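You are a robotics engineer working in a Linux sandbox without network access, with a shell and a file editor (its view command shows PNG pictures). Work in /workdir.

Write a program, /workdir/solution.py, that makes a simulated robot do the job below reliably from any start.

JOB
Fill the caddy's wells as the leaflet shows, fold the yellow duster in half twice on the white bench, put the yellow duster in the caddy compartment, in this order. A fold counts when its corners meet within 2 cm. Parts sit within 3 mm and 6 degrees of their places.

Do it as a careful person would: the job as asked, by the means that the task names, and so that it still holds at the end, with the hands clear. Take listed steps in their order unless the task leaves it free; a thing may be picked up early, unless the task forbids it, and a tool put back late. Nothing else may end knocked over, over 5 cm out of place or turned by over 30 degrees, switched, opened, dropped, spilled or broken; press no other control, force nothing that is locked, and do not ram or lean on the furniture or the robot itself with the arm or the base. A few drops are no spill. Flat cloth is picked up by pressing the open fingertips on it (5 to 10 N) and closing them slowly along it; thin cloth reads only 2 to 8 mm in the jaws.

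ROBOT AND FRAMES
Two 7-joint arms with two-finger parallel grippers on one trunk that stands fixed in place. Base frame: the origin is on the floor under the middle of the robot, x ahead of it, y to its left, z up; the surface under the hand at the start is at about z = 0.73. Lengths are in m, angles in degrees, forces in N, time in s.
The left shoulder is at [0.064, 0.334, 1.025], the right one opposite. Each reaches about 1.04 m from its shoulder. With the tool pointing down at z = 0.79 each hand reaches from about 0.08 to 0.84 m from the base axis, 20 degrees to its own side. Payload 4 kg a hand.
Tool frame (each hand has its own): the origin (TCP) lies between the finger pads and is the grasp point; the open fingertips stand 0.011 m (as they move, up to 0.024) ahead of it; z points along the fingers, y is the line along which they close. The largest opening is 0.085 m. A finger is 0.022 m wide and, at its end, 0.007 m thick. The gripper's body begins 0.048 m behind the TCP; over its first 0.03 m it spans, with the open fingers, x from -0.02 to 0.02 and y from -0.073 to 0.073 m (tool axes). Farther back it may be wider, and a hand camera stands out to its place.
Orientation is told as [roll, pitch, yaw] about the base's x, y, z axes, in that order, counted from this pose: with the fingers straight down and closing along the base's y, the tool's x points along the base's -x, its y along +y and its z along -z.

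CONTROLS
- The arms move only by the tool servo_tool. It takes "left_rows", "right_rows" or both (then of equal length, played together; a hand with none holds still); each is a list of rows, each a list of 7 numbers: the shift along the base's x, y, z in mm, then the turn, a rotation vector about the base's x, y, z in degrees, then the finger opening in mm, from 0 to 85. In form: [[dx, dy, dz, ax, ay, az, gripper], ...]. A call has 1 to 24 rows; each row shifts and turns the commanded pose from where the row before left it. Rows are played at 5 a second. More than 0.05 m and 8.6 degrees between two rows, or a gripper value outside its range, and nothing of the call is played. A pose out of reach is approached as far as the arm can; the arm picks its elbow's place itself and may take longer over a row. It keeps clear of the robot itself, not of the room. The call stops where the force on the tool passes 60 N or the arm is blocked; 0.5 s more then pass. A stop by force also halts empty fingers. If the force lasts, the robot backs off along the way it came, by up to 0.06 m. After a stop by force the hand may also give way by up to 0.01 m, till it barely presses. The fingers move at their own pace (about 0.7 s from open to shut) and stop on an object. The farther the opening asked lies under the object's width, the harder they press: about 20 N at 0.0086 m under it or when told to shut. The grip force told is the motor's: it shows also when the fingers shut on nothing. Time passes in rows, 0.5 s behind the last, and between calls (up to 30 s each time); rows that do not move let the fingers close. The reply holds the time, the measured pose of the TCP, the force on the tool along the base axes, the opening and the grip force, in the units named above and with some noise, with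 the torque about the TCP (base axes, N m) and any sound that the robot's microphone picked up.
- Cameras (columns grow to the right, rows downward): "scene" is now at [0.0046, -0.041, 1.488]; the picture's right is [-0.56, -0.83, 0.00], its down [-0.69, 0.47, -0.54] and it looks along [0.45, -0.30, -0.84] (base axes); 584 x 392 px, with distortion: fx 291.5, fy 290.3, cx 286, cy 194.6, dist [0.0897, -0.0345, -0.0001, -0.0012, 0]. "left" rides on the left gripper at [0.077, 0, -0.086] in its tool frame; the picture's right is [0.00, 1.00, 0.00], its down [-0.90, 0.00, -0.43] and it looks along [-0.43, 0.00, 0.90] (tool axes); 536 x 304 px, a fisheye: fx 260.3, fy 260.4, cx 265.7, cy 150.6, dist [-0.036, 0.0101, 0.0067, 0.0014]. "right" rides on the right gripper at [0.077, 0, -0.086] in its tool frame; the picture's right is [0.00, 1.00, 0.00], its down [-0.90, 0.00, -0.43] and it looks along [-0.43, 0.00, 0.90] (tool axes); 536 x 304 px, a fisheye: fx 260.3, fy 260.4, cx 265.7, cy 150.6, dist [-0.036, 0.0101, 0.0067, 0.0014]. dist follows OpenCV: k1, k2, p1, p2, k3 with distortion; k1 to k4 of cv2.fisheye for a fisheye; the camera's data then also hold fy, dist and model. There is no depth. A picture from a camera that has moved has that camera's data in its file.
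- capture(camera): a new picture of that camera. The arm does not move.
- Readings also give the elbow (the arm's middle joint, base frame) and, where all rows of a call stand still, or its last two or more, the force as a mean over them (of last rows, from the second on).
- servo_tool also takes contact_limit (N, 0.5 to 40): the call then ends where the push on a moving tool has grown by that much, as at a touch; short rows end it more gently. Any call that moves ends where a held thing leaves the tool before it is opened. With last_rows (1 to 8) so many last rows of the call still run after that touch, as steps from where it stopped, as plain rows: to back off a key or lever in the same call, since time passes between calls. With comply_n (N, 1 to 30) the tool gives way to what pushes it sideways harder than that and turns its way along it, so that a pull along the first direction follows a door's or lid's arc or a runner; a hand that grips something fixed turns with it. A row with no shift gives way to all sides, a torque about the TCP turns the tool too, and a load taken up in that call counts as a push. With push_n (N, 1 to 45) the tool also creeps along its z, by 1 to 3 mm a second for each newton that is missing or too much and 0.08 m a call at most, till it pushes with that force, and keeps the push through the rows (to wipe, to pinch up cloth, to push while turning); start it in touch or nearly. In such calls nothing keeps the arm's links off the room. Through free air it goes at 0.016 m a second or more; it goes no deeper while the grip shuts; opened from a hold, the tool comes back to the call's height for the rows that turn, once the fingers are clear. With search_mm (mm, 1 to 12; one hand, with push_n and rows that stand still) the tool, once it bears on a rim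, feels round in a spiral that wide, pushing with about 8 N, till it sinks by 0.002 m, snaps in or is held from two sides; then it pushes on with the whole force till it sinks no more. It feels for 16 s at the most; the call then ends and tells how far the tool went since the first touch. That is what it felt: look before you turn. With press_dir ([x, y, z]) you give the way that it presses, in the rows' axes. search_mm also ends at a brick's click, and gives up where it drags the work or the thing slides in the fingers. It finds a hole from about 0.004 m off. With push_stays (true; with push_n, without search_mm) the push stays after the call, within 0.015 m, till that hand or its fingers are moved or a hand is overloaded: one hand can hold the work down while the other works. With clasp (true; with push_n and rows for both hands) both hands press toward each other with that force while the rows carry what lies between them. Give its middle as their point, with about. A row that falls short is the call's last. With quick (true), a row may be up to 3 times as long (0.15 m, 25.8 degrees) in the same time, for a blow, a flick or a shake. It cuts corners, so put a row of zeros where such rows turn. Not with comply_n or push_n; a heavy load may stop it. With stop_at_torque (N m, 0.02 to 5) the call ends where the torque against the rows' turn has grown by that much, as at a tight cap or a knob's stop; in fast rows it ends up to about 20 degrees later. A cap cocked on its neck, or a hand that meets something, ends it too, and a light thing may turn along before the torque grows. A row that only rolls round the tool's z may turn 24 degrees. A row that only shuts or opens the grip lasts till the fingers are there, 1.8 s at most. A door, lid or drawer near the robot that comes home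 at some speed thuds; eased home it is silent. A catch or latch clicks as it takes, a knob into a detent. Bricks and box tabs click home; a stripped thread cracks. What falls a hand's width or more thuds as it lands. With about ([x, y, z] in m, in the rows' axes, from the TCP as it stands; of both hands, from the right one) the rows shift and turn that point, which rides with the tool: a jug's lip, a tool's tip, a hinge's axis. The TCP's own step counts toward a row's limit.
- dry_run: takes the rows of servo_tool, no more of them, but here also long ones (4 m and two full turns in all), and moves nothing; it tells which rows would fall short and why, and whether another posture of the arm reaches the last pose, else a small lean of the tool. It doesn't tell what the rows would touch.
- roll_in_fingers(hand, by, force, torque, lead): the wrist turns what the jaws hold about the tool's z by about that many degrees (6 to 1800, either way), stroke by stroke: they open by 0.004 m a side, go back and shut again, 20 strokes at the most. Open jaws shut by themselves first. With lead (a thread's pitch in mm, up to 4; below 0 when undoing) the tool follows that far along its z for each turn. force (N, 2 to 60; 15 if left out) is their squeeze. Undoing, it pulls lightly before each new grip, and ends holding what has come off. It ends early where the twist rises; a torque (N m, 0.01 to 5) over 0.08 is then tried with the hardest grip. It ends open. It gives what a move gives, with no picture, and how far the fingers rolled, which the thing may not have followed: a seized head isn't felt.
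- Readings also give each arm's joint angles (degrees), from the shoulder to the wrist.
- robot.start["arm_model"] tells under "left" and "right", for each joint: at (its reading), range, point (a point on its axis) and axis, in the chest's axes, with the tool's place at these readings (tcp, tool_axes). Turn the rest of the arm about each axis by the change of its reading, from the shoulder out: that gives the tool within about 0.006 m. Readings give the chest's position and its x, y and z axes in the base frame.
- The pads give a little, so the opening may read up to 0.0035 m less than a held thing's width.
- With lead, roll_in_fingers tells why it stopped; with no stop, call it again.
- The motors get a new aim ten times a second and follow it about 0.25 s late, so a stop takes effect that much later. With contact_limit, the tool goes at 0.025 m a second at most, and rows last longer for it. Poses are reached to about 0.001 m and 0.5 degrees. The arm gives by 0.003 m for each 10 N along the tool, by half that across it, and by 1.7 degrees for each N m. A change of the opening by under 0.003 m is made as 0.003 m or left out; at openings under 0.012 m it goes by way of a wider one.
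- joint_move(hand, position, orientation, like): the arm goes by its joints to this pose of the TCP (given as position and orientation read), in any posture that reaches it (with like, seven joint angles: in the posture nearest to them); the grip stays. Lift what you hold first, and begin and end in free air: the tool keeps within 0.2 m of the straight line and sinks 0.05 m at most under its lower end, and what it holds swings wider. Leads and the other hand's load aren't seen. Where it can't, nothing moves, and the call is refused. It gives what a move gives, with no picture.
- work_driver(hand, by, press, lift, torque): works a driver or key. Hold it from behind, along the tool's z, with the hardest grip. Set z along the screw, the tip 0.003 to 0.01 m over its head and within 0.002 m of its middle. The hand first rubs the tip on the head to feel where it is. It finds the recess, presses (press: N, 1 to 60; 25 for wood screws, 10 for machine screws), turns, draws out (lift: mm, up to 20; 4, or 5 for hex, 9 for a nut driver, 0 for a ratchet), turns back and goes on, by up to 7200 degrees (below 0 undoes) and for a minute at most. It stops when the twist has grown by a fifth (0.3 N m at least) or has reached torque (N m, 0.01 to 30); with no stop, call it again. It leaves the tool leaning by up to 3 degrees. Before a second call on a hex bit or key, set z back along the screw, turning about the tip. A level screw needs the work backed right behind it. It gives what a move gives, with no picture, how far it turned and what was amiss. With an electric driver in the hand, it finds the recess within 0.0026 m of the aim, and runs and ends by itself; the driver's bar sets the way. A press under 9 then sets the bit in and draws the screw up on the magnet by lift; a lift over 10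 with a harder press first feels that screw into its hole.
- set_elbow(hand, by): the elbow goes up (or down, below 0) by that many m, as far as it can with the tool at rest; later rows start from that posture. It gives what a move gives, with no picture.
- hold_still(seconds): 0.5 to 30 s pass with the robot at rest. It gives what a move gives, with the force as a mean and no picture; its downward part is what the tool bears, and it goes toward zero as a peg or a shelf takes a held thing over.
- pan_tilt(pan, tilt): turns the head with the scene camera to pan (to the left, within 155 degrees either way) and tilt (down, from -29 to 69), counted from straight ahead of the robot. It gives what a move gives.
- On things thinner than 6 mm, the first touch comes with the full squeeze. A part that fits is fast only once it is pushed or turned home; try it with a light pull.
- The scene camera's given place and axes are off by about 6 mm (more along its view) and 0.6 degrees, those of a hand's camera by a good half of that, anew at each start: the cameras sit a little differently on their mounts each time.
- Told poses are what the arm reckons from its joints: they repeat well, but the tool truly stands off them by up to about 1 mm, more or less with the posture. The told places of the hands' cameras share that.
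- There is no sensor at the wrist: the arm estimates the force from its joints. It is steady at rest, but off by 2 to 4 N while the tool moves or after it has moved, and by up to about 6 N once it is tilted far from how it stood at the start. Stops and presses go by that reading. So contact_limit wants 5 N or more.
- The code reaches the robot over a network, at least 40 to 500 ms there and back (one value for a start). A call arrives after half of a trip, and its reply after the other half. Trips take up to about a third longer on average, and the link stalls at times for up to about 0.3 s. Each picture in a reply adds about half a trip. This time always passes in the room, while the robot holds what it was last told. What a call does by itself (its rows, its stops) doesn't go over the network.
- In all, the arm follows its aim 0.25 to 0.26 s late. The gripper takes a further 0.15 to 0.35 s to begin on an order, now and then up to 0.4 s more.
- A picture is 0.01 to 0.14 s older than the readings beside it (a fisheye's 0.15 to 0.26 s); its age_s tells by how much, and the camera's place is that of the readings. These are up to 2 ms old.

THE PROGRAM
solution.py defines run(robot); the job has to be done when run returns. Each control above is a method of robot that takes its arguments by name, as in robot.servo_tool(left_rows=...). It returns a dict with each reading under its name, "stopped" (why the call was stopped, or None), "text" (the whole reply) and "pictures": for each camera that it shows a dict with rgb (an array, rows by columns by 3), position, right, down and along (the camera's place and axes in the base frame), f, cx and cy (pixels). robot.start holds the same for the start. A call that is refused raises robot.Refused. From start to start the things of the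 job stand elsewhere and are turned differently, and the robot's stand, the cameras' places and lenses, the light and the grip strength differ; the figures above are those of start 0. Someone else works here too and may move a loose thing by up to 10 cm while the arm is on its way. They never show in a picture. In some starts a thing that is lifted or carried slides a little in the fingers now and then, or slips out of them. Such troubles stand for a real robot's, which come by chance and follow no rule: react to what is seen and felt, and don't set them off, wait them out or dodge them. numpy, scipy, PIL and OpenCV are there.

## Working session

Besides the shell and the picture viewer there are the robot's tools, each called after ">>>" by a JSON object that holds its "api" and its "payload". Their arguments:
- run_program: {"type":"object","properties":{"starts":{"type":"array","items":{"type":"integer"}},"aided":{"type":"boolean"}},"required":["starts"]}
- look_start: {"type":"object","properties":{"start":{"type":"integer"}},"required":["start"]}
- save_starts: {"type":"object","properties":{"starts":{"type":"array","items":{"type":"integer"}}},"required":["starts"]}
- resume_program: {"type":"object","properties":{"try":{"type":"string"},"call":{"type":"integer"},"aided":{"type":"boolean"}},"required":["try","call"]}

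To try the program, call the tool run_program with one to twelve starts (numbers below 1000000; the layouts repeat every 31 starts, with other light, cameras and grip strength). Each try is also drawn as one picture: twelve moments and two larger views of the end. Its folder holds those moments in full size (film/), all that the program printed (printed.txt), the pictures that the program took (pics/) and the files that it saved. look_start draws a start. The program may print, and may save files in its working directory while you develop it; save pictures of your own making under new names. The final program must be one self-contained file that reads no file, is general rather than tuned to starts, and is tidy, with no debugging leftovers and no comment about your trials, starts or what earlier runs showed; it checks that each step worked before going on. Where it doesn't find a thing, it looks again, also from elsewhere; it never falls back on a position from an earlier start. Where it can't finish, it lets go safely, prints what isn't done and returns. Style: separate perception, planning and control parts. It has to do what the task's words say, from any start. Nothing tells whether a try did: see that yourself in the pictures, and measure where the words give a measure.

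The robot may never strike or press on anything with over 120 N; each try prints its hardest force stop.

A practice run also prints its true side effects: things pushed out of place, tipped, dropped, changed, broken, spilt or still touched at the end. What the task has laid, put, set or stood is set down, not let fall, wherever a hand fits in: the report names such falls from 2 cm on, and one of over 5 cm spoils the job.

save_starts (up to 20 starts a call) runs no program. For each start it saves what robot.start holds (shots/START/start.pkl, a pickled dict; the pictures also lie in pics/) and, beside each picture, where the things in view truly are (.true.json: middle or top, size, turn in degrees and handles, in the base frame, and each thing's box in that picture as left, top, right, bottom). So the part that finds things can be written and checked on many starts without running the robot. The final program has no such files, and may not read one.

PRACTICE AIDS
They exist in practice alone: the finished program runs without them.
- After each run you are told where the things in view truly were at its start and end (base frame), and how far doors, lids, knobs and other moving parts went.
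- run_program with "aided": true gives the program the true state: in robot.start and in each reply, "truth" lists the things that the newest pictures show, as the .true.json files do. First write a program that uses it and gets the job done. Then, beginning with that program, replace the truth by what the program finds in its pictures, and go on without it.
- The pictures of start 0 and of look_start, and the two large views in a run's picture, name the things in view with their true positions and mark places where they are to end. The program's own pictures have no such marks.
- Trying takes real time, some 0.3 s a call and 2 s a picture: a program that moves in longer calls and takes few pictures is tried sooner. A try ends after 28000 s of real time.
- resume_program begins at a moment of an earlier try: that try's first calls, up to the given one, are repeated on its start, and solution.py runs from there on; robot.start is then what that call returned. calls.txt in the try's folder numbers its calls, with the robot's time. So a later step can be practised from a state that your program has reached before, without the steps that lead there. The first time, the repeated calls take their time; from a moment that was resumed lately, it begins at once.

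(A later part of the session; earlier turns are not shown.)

View /workdir/tmp/a.png

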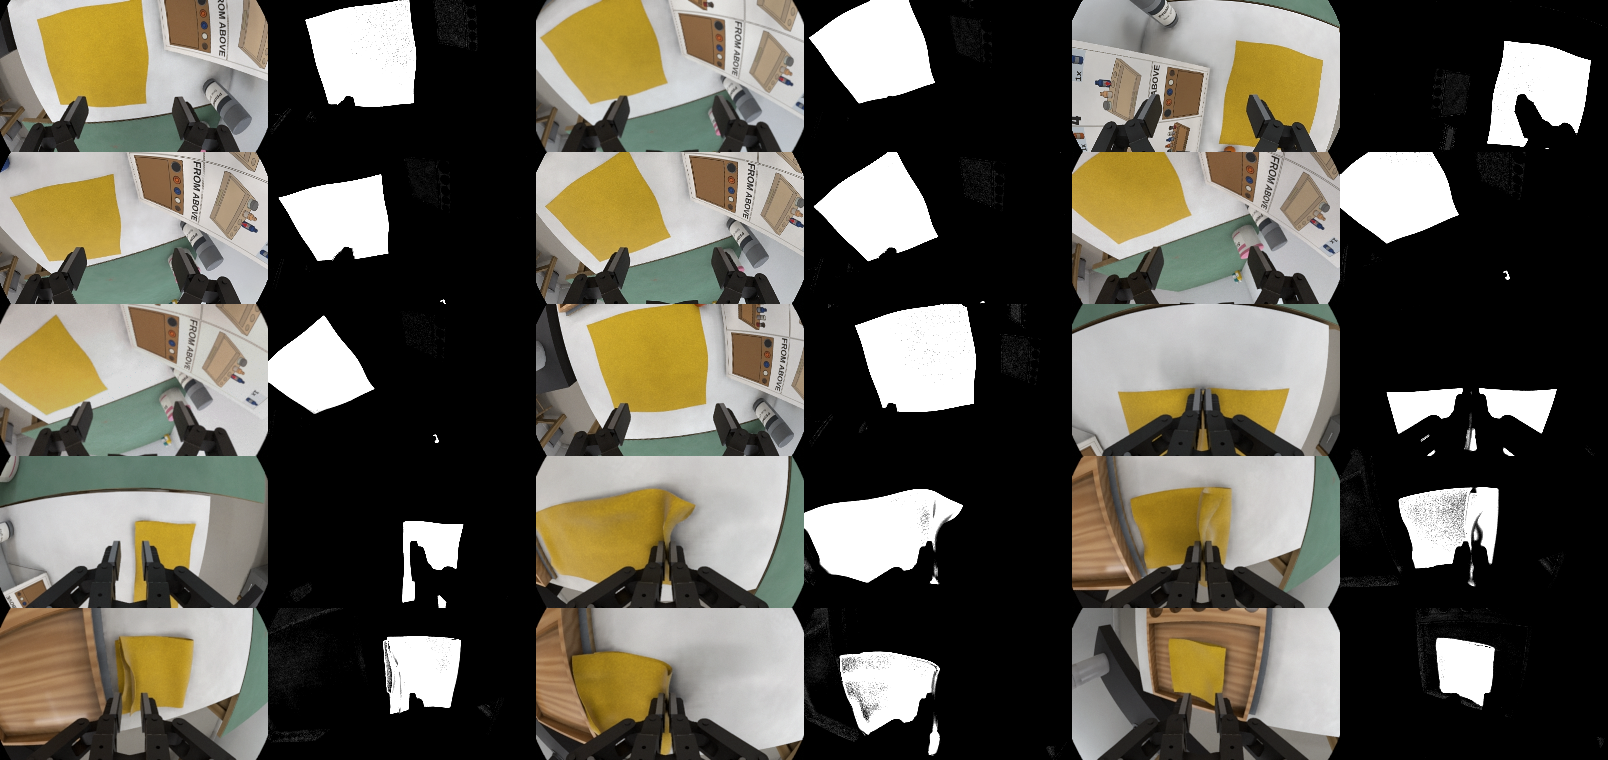

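```bash
cd /workdir && ls . src exp tmp && wc -l src/*
```

```text
.:
build.sh
exp
pics
runs
shots
solution.py
src
start0
tmp

exp:
b2.py
base.py
dbg.py
e1.py
e10.py
e11.py
e12.py
e13.py
e14.py
e15.py
e16.py
e17.py
e18.py
e19.py
e2.py
e3.py
e4.py
e5.py
e6.py
e7.py
e8.py
e9.py
lib.py
m1.py
p1.py
s1.py

src:
00_head.py
10_geometry.py
20_hand.py
30_things.py
40_view.py
50_scene.py
55_parts.py
57_duster.py
70_route.py
72_grasp.py
80_rig.py
82_bench.py
85_fill.py

tmp:
a.png
b.png
ba.py
c.png
cad.py
cal23.py
cam.py
cl.py
dev.py
fake.py
fing.py
held.pkl
held.py
lay.py
lay2.py
leaf.py
lg.sh
m.png
m23.pkl
mont.py
plan.py
prof.py
r2.sh
rel.sh
sc23.pkl
sub.py
t.py
t2.py
t3.py
tab.py
wg.sh
   11 src/00_head.py
  102 src/10_geometry.py
   91 src/20_hand.py
  113 src/30_things.py
  215 src/40_view.py
  143 src/50_scene.py
  269 src/55_parts.py
   84 src/57_duster.py
   98 src/70_route.py
  152 src/72_grasp.py
  129 src/80_rig.py
  153 src/82_bench.py
  205 src/85_fill.py
 1765 total
```

```bash
cd /workdir && cat src/00_head.py src/10_geometry.py src/20_hand.py src/30_things.py src/40_view.py
```

```text
"""Fill the caddy's wells as the leaflet shows, fold the duster twice and stow it."""

import copy
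import functools
import itertools
from collections import namedtuple

import cv2
import numpy as np
from scipy import ndimage, optimize
from scipy.spatial.transform import Rotation
# --------------------------------------------------------------------------------------
# Geometry
# --------------------------------------------------------------------------------------

UP = np.array([0.0, 0.0, 1.0])
Pose = namedtuple("Pose", "p R")


def unit(v):
    v = np.asarray(v, float)
    return v / np.maximum(np.linalg.norm(v, axis=-1, keepdims=True), 1e-12)


def length(v):
    return np.linalg.norm(v, axis=-1)


def level(point, height=0.0):
    """The same place at another height."""
    point = np.asarray(point, float)
    return np.concatenate([point[..., :2], np.full(point.shape[:-1] + (1,), height)], axis=-1)


def wrap(angle):
    return (angle + np.pi) % (2 * np.pi) - np.pi


def heading(v):
    return np.arctan2(v[1], v[0])


def along(angle):
    return np.stack([np.cos(angle), np.sin(angle), np.zeros_like(angle)], axis=-1)


def turn(vector):
    return Rotation.from_rotvec(vector).as_matrix()


def turn_vector(R):
    return Rotation.from_matrix(R).as_rotvec()


def upright(x, y, z, yaw):
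    return Pose(np.array([x, y, z], float), turn(UP * yaw))


def place(frame, local):
    """Points of a frame, told in the frame that it stands in."""
    return frame.p + np.asarray(local, float) @ frame.R.T


def local_to(frame, points):
    return (np.asarray(points, float) - frame.p) @ frame.R


def compose(outer, inner):
    return Pose(place(outer, inner.p), outer.R @ inner.R)


def inverse(frame):
    return Pose(-frame.p @ frame.R, frame.R.T)


def moved(pose, by):
    return Pose(pose.p + by, pose.R)


def lattice(*axes):
    """All points of a grid, the first axis running down the rows."""
    return np.stack(np.meshgrid(*map(np.atleast_1d, axes), indexing="ij"), axis=-1).squeeze()


def circle(centre, radius, count):
    """Points and tangents of a level circle, anticlockwise from above."""
    spokes = along(np.linspace(0, 2 * np.pi, count, endpoint=False))
    return centre + radius * spokes, np.cross(UP, spokes)


def segment(start, end, count):
    start, end = np.asarray(start, float), np.asarray(end, float)
    shares = (np.arange(count)[:, None] + 0.5) / count
    return start + shares * (end - start), np.tile(unit(end - start), (count, 1))


def polygon(corners, count):
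    return joined(segment(a, b, count) for a, b in zip(corners, np.roll(corners, -1, axis=0)))


def rectangle(x_range, y_range, z=0.0):
    (x0, x1), (y0, y1) = x_range, y_range
    return np.array([[x0, y0, z], [x1, y0, z], [x1, y1, z], [x0, y1, z]])


def within(frame, ranges, points, margin=0.0):
    """Which points lie over a rectangle of a frame, or within a margin of it."""
    local, (lows, highs) = local_to(frame, points)[..., :2], np.transpose(ranges)
    return np.all((local > lows - margin) & (local < highs + margin), axis=-1)


def joined(curves):
    return tuple(np.concatenate(column) for column in zip(*curves))
# --------------------------------------------------------------------------------------
# The robot's shape and reach
# --------------------------------------------------------------------------------------

HANDS = ("left", "right")
OTHER = {"left": "right", "right": "left"}
SHOULDER = {"left": np.array([0.06, 0.33, 1.025]), "right": np.array([0.06, -0.33, 1.025])}
WRIST_BACK = 0.31
STRETCH = (0.28, 0.703)
ROLL_LIMIT = np.radians(158)
WIDE_OPEN = 0.085
FINGER_HALF_WIDTH = 0.011
FINGER_THICKNESS = 0.007


def fingertip(opening):
    """How far the fingertips stand ahead of the TCP."""
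    return np.sqrt(0.0575 ** 2 - (opening / 2 - 0.0057) ** 2) - 0.033


def hand_links(opening):
    """The hand as four-sided prisms in the tool frame, each as two faces of four corners."""
    y, z = opening / 2, fingertip(opening)
    swing = np.arcsin((y - 0.0057) / 0.0575)
    ky, kz = 0.0306 + 0.0317 * np.sin(swing + 1.0), -0.0835 + 0.0317 * np.cos(swing + 1.0)
    finger = [
        (0.011, [(y, z), (y + 0.007, z), (y + 0.007, z - 0.04), (y, z - 0.04)]),
        (0.008, [(y, z - 0.006), (y + 0.012, z - 0.006), (y + 0.017, z - 0.04), (y, z - 0.04)]),
        (0.014, [(y + 0.002, z - 0.038), (y + 0.029, z - 0.043), (y + 0.029, z - 0.058), (y + 0.002, z - 0.058)]),
        (0.014, [(y + 0.020, z - 0.055), (y + 0.031, z - 0.046), (ky + 0.008, kz + 0.003), (ky - 0.006, kz - 0.006)]),
        (0.020, [(y + 0.001, z - 0.039), (y + 0.014, z - 0.042), (0.024, -0.080), (0.005, -0.074)]),
    ]
    links = [[[(x, side * v, w) for v, w in section] for x in (-half, half)]
             for half, section in finger for side in (-1, 1)]
    blocks = [((-0.038, 0.038), 0.043, -0.066), ((0.03, 0.105), 0.027, -0.06)]
    links += [[rectangle(xs, (-half, half), w) for w in (front, -0.13)] for xs, half, front in blocks]
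    return np.array(links)


@functools.lru_cache(maxsize=None)
def hand_skin(opening):
    """Points on the hand and the wrist, close enough together that no part fits between them."""
    points = [circle(UP * z, 0.048, 18)[0] for z in np.arange(-0.13, -0.37, -0.03)]
    for one, other in hand_links(opening):
        for k in range(4):
            for a, b in ((one[k], one[k - 1]), (other[k], other[k - 1]), (one[k], other[k]), (one[k], other[k - 1])):
                points.append(np.linspace(a, b, int(length(b - a) / 0.011) + 2))
    return np.unique(np.concatenate(points).round(4), axis=0)


def tool_frame(side, tilt=0.0):
    """Fingers down with the camera toward `side`; a positive tilt (degrees) points them that way too."""
    x, tilt = unit(level(side)), np.radians(tilt)
    return np.column_stack([x * np.cos(tilt) + UP * np.sin(tilt), np.cross(x, UP),
                            x * np.sin(tilt) - UP * np.cos(tilt)])


def swing_and_twist(R):
    """The turn that leans the tool out of the vertical, and the heading of its camera."""
    axis = np.cross(-UP, R[:, 2])
    swing = unit(axis) * np.arctan2(length(axis), -R[2, 2])
    return swing, heading(turn(-swing) @ R[:, 0])


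def shoulder_to_wrist(hand, pose):
    return pose.p - WRIST_BACK * pose.R[:, 2] - SHOULDER[hand]


def wrist_roll(hand, pose):
    return wrap(swing_and_twist(pose.R)[1] - heading(shoulder_to_wrist(hand, pose)))


def in_reach(hand, pose):
    return STRETCH[0] <= length(shoulder_to_wrist(hand, pose)) <= STRETCH[1]


def can_take(hand, pose):
    return in_reach(hand, pose) and abs(wrist_roll(hand, pose)) < ROLL_LIMIT


def leaned_into_reach(hand, point, R, local=(0.0, 0.0, 0.0)):
    """The pose that puts a point of the tool on `point`, leaning from R no more than the reach asks."""
    pose = Pose(point - R @ local, R)
    arm = shoulder_to_wrist(hand, pose)
    axis = unit(np.cross(R[:, 2], arm)) * (1 if length(arm) > STRETCH[1] else -1)
    for lean in np.radians(np.arange(0.5, 60, 0.5)):
        if in_reach(hand, pose):
            break
        leaned = turn(axis * lean) @ R
        pose = Pose(point - leaned @ local, leaned)
    return pose
# --------------------------------------------------------------------------------------
# The things of the job. Each has a frame with x toward its back, y to its left and z up.
# Colours are told as shares of the bench's white.
# --------------------------------------------------------------------------------------

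BENCH_TOP = 0.73
BENCH_DEPTH, BENCH_WIDTH = 0.60, 0.73
BOARD_TOP = BENCH_TOP + 0.009
BOARD = ((-0.165, 0.165), (-0.13, 0.13))

CADDY_TOP = BOARD_TOP + 0.026
CADDY_FLOOR = CADDY_TOP - 0.020
CADDY_SIDE = 0.24
CADDY_TOP_FACE = ((-0.12, 0.12), (-0.12, 0.12))
COMPARTMENT = ((-0.1121, 0.0606), (-0.1123, 0.1123))
Well = namedtuple("Well", "centre radius")
WELLS = [Well(np.array([0.0921, y, 0.0]), radius) for y, radius in
         ((0.090, 0.0208), (0.038, 0.0158), (-0.010, 0.0158), (-0.054, 0.0138), (-0.096, 0.0118))]
WELL_DEPTH = 0.018
WOOD = (0.80, 0.62, 0.44)

LEAFLET_WIDTH, LEAFLET_HEIGHT, LEAFLET_LEAN = 0.42, 0.30, np.radians(28)
PLAN_SIDE, PLAN_CENTRE = 0.093, (-0.152, 0.067)
PLAN_BROWN = (0.60, 0.44, 0.29)

DUSTER_SIDE = 0.25
YELLOW = (0.92, 0.76, 0.28)

WHITE, CHARCOAL, STEEL, PURPLE = (0.9, 0.9, 0.9), (0.24, 0.24, 0.25), (0.62, 0.62, 0.6), (0.5, 0.33, 0.52)
ORANGE, BLUE, GREEN = (0.86, 0.45, 0.15), (0.22, 0.35, 0.62), (0.15, 0.29, 0.2)
RED, BRISTLE = (0.5, 0.15, 0.15), (0.4, 0.32, 0.26)

# A part is round. Its frame stands on the middle of its foot, with the label toward -x.
# profile: (radius, height) from the foot up; bands: (up to this height, colour); label: (from, to, colour);
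# waist: the height at which it is best taken when it lies.
Part = namedtuple("Part", "name profile bands label waist")
BOTTLE = ((0.0137, 0.0), (0.015, 0.001), (0.015, 0.0526), (0.0137, 0.0558), (0.0086, 0.0621), (0.0084, 0.0753))
POT = ((0.0185, 0.0), (0.02, 0.001), (0.02, 0.0314), (0.0207, 0.0317), (0.0207, 0.0416), (0.0191, 0.0436))
TUBE = ((0.013, 0.0), (0.0133, 0.068))
BRUSH = ((0.0105, 0.0), (0.011, 0.040), (0.0102, 0.047), (0.0136, 0.0643), (0.011, 0.0692))
PARTS = (
    Part("green wax pot", POT, ((0.032, GREEN), (1.0, CHARCOAL)), (0.010, 0.0256, WHITE), 0.034),
    Part("orange polish bottle", BOTTLE, ((1.0, ORANGE),), (0.022, 0.040, WHITE), 0.034),
    Part("blue polish bottle", BOTTLE, ((1.0, BLUE),), (0.022, 0.040, WHITE), 0.034),
    Part("white swab tube", TUBE, ((1.0, WHITE),), (0.0425, 0.045, PURPLE), 0.038),
    Part("red buffing brush", BRUSH, ((0.039, RED), (0.047, STEEL), (1.0, BRISTLE)), None, 0.029),
)
LABEL_ARC = np.radians(144)


def height_of(part):
    return part.profile[-1][1]


def radius_of(part, height=None):
    """The part's radius at a height, or else its largest."""
    radii, heights = np.transpose(part.profile)
    return radii.max() if height is None else np.interp(height, heights, radii, left=0.0, right=0.0)


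def stub_of(part, depth=WELL_DEPTH):
    """What shows of a part that stands this deep in a well."""
    return part._replace(profile=((radius_of(part, depth), depth), *(ring for ring in part.profile if ring[1] > depth)))


def middle_of(part, pose):
    return place(pose, UP * height_of(part) / 2)


def colour_of(part, height):
    return next(colour for top, colour in part.bands if height <= top)


@functools.lru_cache(maxsize=None)
def part_skin(part, spacing=0.0025):
    heights = np.linspace(part.profile[0][1], height_of(part), int(height_of(part) / spacing) + 1)
    rings = [(z, radius_of(part, z)) for z in heights]
    rings += [(z, r) for z in heights[[0, -1]] for r in np.arange(0, radius_of(part, z), spacing)]
    return np.concatenate([circle(UP * z, r, int(2 * np.pi * r / spacing) + 1)[0] for z, r in rings])


class Scene:
    """Where the things were last seen. `filled` lists the parts that stand in the wells, in the wells' order."""

    def __init__(self, bench, caddy, leaflet):
        self.bench, self.caddy, self.leaflet = bench, caddy, leaflet
        self.board = None
        self.parts, self.filled = {}, []

    def missing(self):
        return [part for part in PARTS if part not in self.parts]

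    def empty_wells(self):
        return range(len(self.filled), len(WELLS))

    def seat(self, index):
        """The pose of a part that stands in this well."""
        return Pose(level(place(self.caddy, WELLS[index].centre), CADDY_TOP - WELL_DEPTH), self.caddy.R)

    def move_caddy(self, caddy):
        self.caddy = caddy
        self.parts.update({part: self.seat(index) for index, part in enumerate(self.filled)})

    def bodies(self, without=()):
        """Points on what shows of each part."""
        return [place(pose, part_skin(stub_of(part) if part in self.filled else part, 0.008))
                for part, pose in self.parts.items() if part not in without]

    def ground(self, points, margin=0.0):
        """The height of the bench, the board or the caddy at these points, or within a margin of them."""
        height = np.where(True if self.board is None else within(self.board, BOARD, points, margin), BOARD_TOP, BENCH_TOP)
        height = np.where(within(self.caddy, CADDY_TOP_FACE, points, margin), CADDY_TOP, height)
        return np.where(within(self.caddy, COMPARTMENT, points, -margin), CADDY_FLOOR, height)
# --------------------------------------------------------------------------------------
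# Perception: pictures and edges
# --------------------------------------------------------------------------------------

GAMMA = 2.2


class View:
    """A white-balanced picture with its camera. Pixels that show the hand are not valid."""

    def __init__(self, picture, tool=None, opening=0.0, mount=(0.0,) * 6):
        u, _, v = np.linalg.svd(np.array([picture["right"], picture["down"], picture["along"]], float).T)
        self.told = Pose(np.array(picture["position"], float), u @ v)
        self.focal = np.array([picture["f"], picture.get("fy", picture["f"])])
        self.centre = np.array([picture["cx"], picture["cy"]])
        self.distortion = np.array(picture.get("dist", (0.0,) * 5), float)
        self.fisheye = picture.get("model") == "fisheye"
        self.tool, self.opening = tool, opening
        self.camera = self.mounted(mount).camera
        rgb = np.asarray(picture["rgb"], np.float32)
        self.valid = self._valid_pixels(rgb)
        colour = rgb / self._white(rgb)
        self.colour = np.where(rgb > 250, colour.max(axis=2, keepdims=True), colour)
        slopes = length(cv2.Sobel(self.colour, -1, 1, 0) / 8)
        self.grain = np.median(slopes[(self.valid > 0) & (rgb.max(axis=2) < 250) & (self.colour.max(axis=2) > 0.45)])

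    def _valid_pixels(self, rgb):
        valid = (cv2.blur(rgb.max(axis=2), (3, 3)) > 6).astype(np.uint8)
        if self.tool is not None:
            for link in hand_links(self.opening)[:-2]:
                faces = [polygon(face, 12)[0] for face in link] + [link.reshape(-1, 3)]
                cv2.fillConvexPoly(valid, self._hull(place(self.tool, np.concatenate(faces))), 0)
        return cv2.erode(valid, np.ones((7, 7), np.uint8), borderValue=0).astype(np.float32)

    def _hull(self, points):
        return cv2.convexHull(np.round(np.clip(self.project(points), -2000, 2000)).astype(np.int32))

    def _white(self, rgb):
        """The colour of the brightest surfaces, with its tint taken from where they aren't overexposed."""
        def brightest(pixels):
            darkest = pixels.min(axis=1)
            low, high = np.percentile(darkest, [96, 99.5])
            return np.median(pixels[(darkest >= low) & (darkest <= high)], axis=0)

        pixels = cv2.blur(rgb, (5, 5))[self.valid > 0][::5]
        white = brightest(pixels[pixels.max(axis=1) < 240])
        return white * np.max(brightest(pixels) / white)

    def mounted(self, mount):
        """The same picture, with the camera shifted and turned on its mount by these six values."""
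        view = copy.copy(self)
        view.camera = compose(self.told, Pose(np.array(mount[:3]), turn(mount[3:])))
        return view

    def without(self, bodies):
        """The same picture, not valid where these clouds of points show."""
        view, covered = copy.copy(self), np.zeros(self.valid.shape, np.uint8)
        for points in bodies:
            cv2.fillConvexPoly(covered, self._hull(points), 1)
        view.valid = self.valid * (cv2.dilate(covered, np.ones((5, 5), np.uint8)) == 0)
        return view

    def project(self, points):
        x, y, z = np.moveaxis(local_to(self.camera, points), -1, 0)
        if self.fisheye:
            radius = np.hypot(x, y) + 1e-12
            angle = np.arctan2(radius, z)
            gain = angle * np.polyval([*self.distortion[3::-1], 1.0], angle ** 2) / radius
            return np.stack([x * gain, y * gain], axis=-1) * self.focal + self.centre
        depth = np.maximum(z, 0.4 * np.hypot(x, y) + 1e-6)
        x, y = x / depth, y / depth
        k1, k2, p1, p2, k3 = self.distortion
        square = x * x + y * y
        gain = np.polyval([k3, k2, k1, 1.0], np.minimum(square, 1.8))
        bent = [x * gain + 2 * p1 * x * y + p2 * (square + 2 * x * x),
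                y * gain + 2 * p2 * x * y + p1 * (square + 2 * y * y)]
        return np.stack(bent, axis=-1) * self.focal + self.centre

    def at(self, image, pixels):
        """An image of this view, read between its pixels."""
        rows = pixels.astype(np.float32).reshape(len(pixels), -1, 2)
        values = cv2.remap(image, rows, None, cv2.INTER_LINEAR)
        return values.reshape(pixels.shape[:-1] + image.shape[2:])

    def sample(self, image, points):
        """An image of this view at points of the room, and whether the view shows them."""
        pixels = self.project(points)
        return self.at(image, pixels), self.at(self.valid, pixels) > 0.99


Outline = namedtuple("Outline", "view points tangents change")
Fit = namedtuple("Fit", "values hits shown")


def placed_outline(view, frame, curve, change=None):
    """A curve of a thing, with the inside on its left as seen; `change` is the colour step outward."""
    return Outline(view, place(frame, curve[0]), curve[1] @ frame.R.T, change)


def find_edges(outline, reach):
    """For each point of an outline: the edge nearby, the way across it and how clear it is."""
    view = outline.view
    pixels = view.project(outline.points)
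    forward = unit(view.project(outline.points + 1e-4 * outline.tangents) - pixels)
    outward = np.column_stack([-forward[:, 1], forward[:, 0]])
    offsets = np.arange(-reach - 1.5, reach + 1.51, 0.5)
    spots = (pixels[:, None, None] + offsets[:, None, None] * outward[:, None, None]
             + np.array([-1.0, 0.0, 1.0])[:, None] * forward[:, None, None])
    light = (view.at(view.colour, spots) ** GAMMA).mean(axis=2)
    profile = light / (GAMMA * (light.mean(axis=1, keepdims=True) + 0.01) ** (1 - 1 / GAMMA))
    slope = ndimage.gaussian_filter1d(profile, 1.2, axis=1, order=1, mode="nearest") * 2
    slope = length(slope) if outline.change is None else slope @ unit(outline.change)
    slope = slope[:, 2:-2] * (view.at(view.valid, spots[:, 2:-2, 1]) > 0.99)
    offsets = offsets[2:-2]
    before, here, after = slope[:, :-2], slope[:, 1:-1], slope[:, 2:]
    peaks = (here > before) & (here >= after) & (before != 0) & (after != 0)
    best = np.argmax(peaks * here * np.exp(-0.5 * (offsets[1:-1] / reach) ** 2), axis=1)
    before, here, after, peak = (a[np.arange(len(best)), best] for a in (before, here, after, peaks))
    offset = offsets[1:-1][best] + 0.25 * (after - before) / np.maximum(2 * here - before - after, 1e-6) * peak
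    clarity = np.clip((here * peak - 0.004 - 1.6 * view.grain) / 0.04, 0, 1)
    return pixels + offset[:, None] * outward, outward, clarity, view.at(view.valid, pixels) > 0.99


def fit_outlines(model, guess, spread, reaches=(6, 3, 2, 2)):
    """The values, about `spread` from the guess, for which the model's outlines lie on edges.

    With them, for each outline, how many of its points found an edge and how many were in view.
    """
    guess, spread = np.array(guess, float), np.array(spread, float)
    values = guess.copy()
    for reach in reaches:
        outlines = model(values)
        edges, outward, clarity, shown = joined(find_edges(line, reach) for line in outlines if len(line.points))

        def misses(trial):
            pixels = np.concatenate([line.view.project(line.points) for line in model(trial)])
            return np.sum((pixels - edges) * outward, axis=1)

        miss = misses(values)
        slopes = np.column_stack([(misses(values + step) - miss) * 100 for step in np.diag(spread / 100)])
        step = np.zeros(len(values))
        for _ in range(6):
            weighted = slopes.T * clarity / (1 + ((miss + slopes @ step) / (0.25 * reach)) ** 2) ** 2
            step = -np.linalg.solve(weighted @ slopes + np.eye(len(step)), weighted @ miss + (values - guess) / spread)
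        values += step * spread
        miss += slopes @ step
    owner = np.repeat(np.arange(len(outlines)), [len(line.points) for line in outlines])
    hits = (abs(miss) < 0.8) & (clarity > 0.1)
    return Fit(values, np.bincount(owner, hits, len(outlines)), np.bincount(owner, shown, len(outlines)))


def share_found(fit, which=slice(None)):
    """The share of these outlines of a fit that lies on edges."""
    return fit.hits[which].sum() / max(fit.shown[which].sum(), 12)


def tint(colour):
    """Brightness and two axes of hue, on a scale of ratios."""
    return np.log(np.asarray(colour, np.float32) + 0.06) @ np.float32(
        [[1 / 3, 0.707, 0.408], [1 / 3, -0.707, 0.408], [1 / 3, 0.0, -0.816]])


def likeness(colours, reference, shade=0.35):
    """From 0 to 1: how well colours match a reference, allowing for shading and for the camera."""
    wanted = tint(reference)
    strength, hue = length(wanted[1:]), unit(wanted[1:] + 1e-6)
    off = tint(colours) - wanted
    return np.exp(-0.5 * ((off[..., 0] / shade) ** 2
                          + (off[..., 1:] @ hue / (0.05 + 0.22 * strength)) ** 2
                          + (off[..., 1:] @ [-hue[1], hue[0]] / (0.05 + 0.06 * strength)) ** 2)).astype(np.float32)


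class Grid:
    """A level grid of square cells over part of a frame."""

    def __init__(self, frame, x_range, y_range, cell):
        self.frame, self.cell = Pose(level(frame.p), frame.R), cell
        self.corner = np.array([x_range[0], y_range[0]])
        self.local = lattice(np.arange(*x_range, cell), np.arange(*y_range, cell), 0.0)
        self.points = place(self.frame, self.local)
        self.shape = self.points.shape[:2]

    def cells(self, points):
        index = np.round((local_to(self.frame, points)[..., :2] - self.corner) / self.cell).astype(int)
        return tuple(np.moveaxis(np.clip(index, 0, np.array(self.shape) - 1), -1, 0))

    def paint(self, views, images, height, unseen=0.0):
        """The mean of the views' images at this height, or map of heights."""
        total, count = np.zeros(self.shape, np.float32), np.zeros(self.shape, np.float32)
        for view, image in zip(views, images):
            values, shown = view.sample(image, self.points + np.multiply.outer(height, UP))
            total += values * shown
            count += shown
        return np.where(count > 0, total / np.maximum(count, 1), unseen).astype(np.float32)

    def match(self, layer, marks, weights, yaw=0.0):
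        """For a pattern of weighted marks set on each cell in turn, its sum over the layer."""
        offsets = np.round((marks @ turn(UP * yaw).T @ self.frame.R)[:, :2] / self.cell).astype(int)
        half = abs(offsets).max()
        kernel = np.zeros((2 * half + 1,) * 2, np.float32)
        np.add.at(kernel, tuple((offsets + half).T), weights)
        return cv2.filter2D(layer, -1, kernel, borderType=cv2.BORDER_REPLICATE)

    def best(self, scores):
        """Of score maps keyed by yaw, the highest score with its place and yaw."""
        yaw = max(scores, key=lambda key: scores[key].max())
        cell = np.unravel_index(np.argmax(scores[yaw]), self.shape)
        return float(scores[yaw][cell]), self.points[cell], yaw


def contrast_marks(curve, gap):
    """Marks that score the step down from just inside a level curve to just outside it."""
    points, tangents = curve
    outward = np.cross(tangents, UP) * gap
    return np.concatenate([points - outward, points + outward]), np.repeat([1.0, -1.0], len(points)) / len(points)
```

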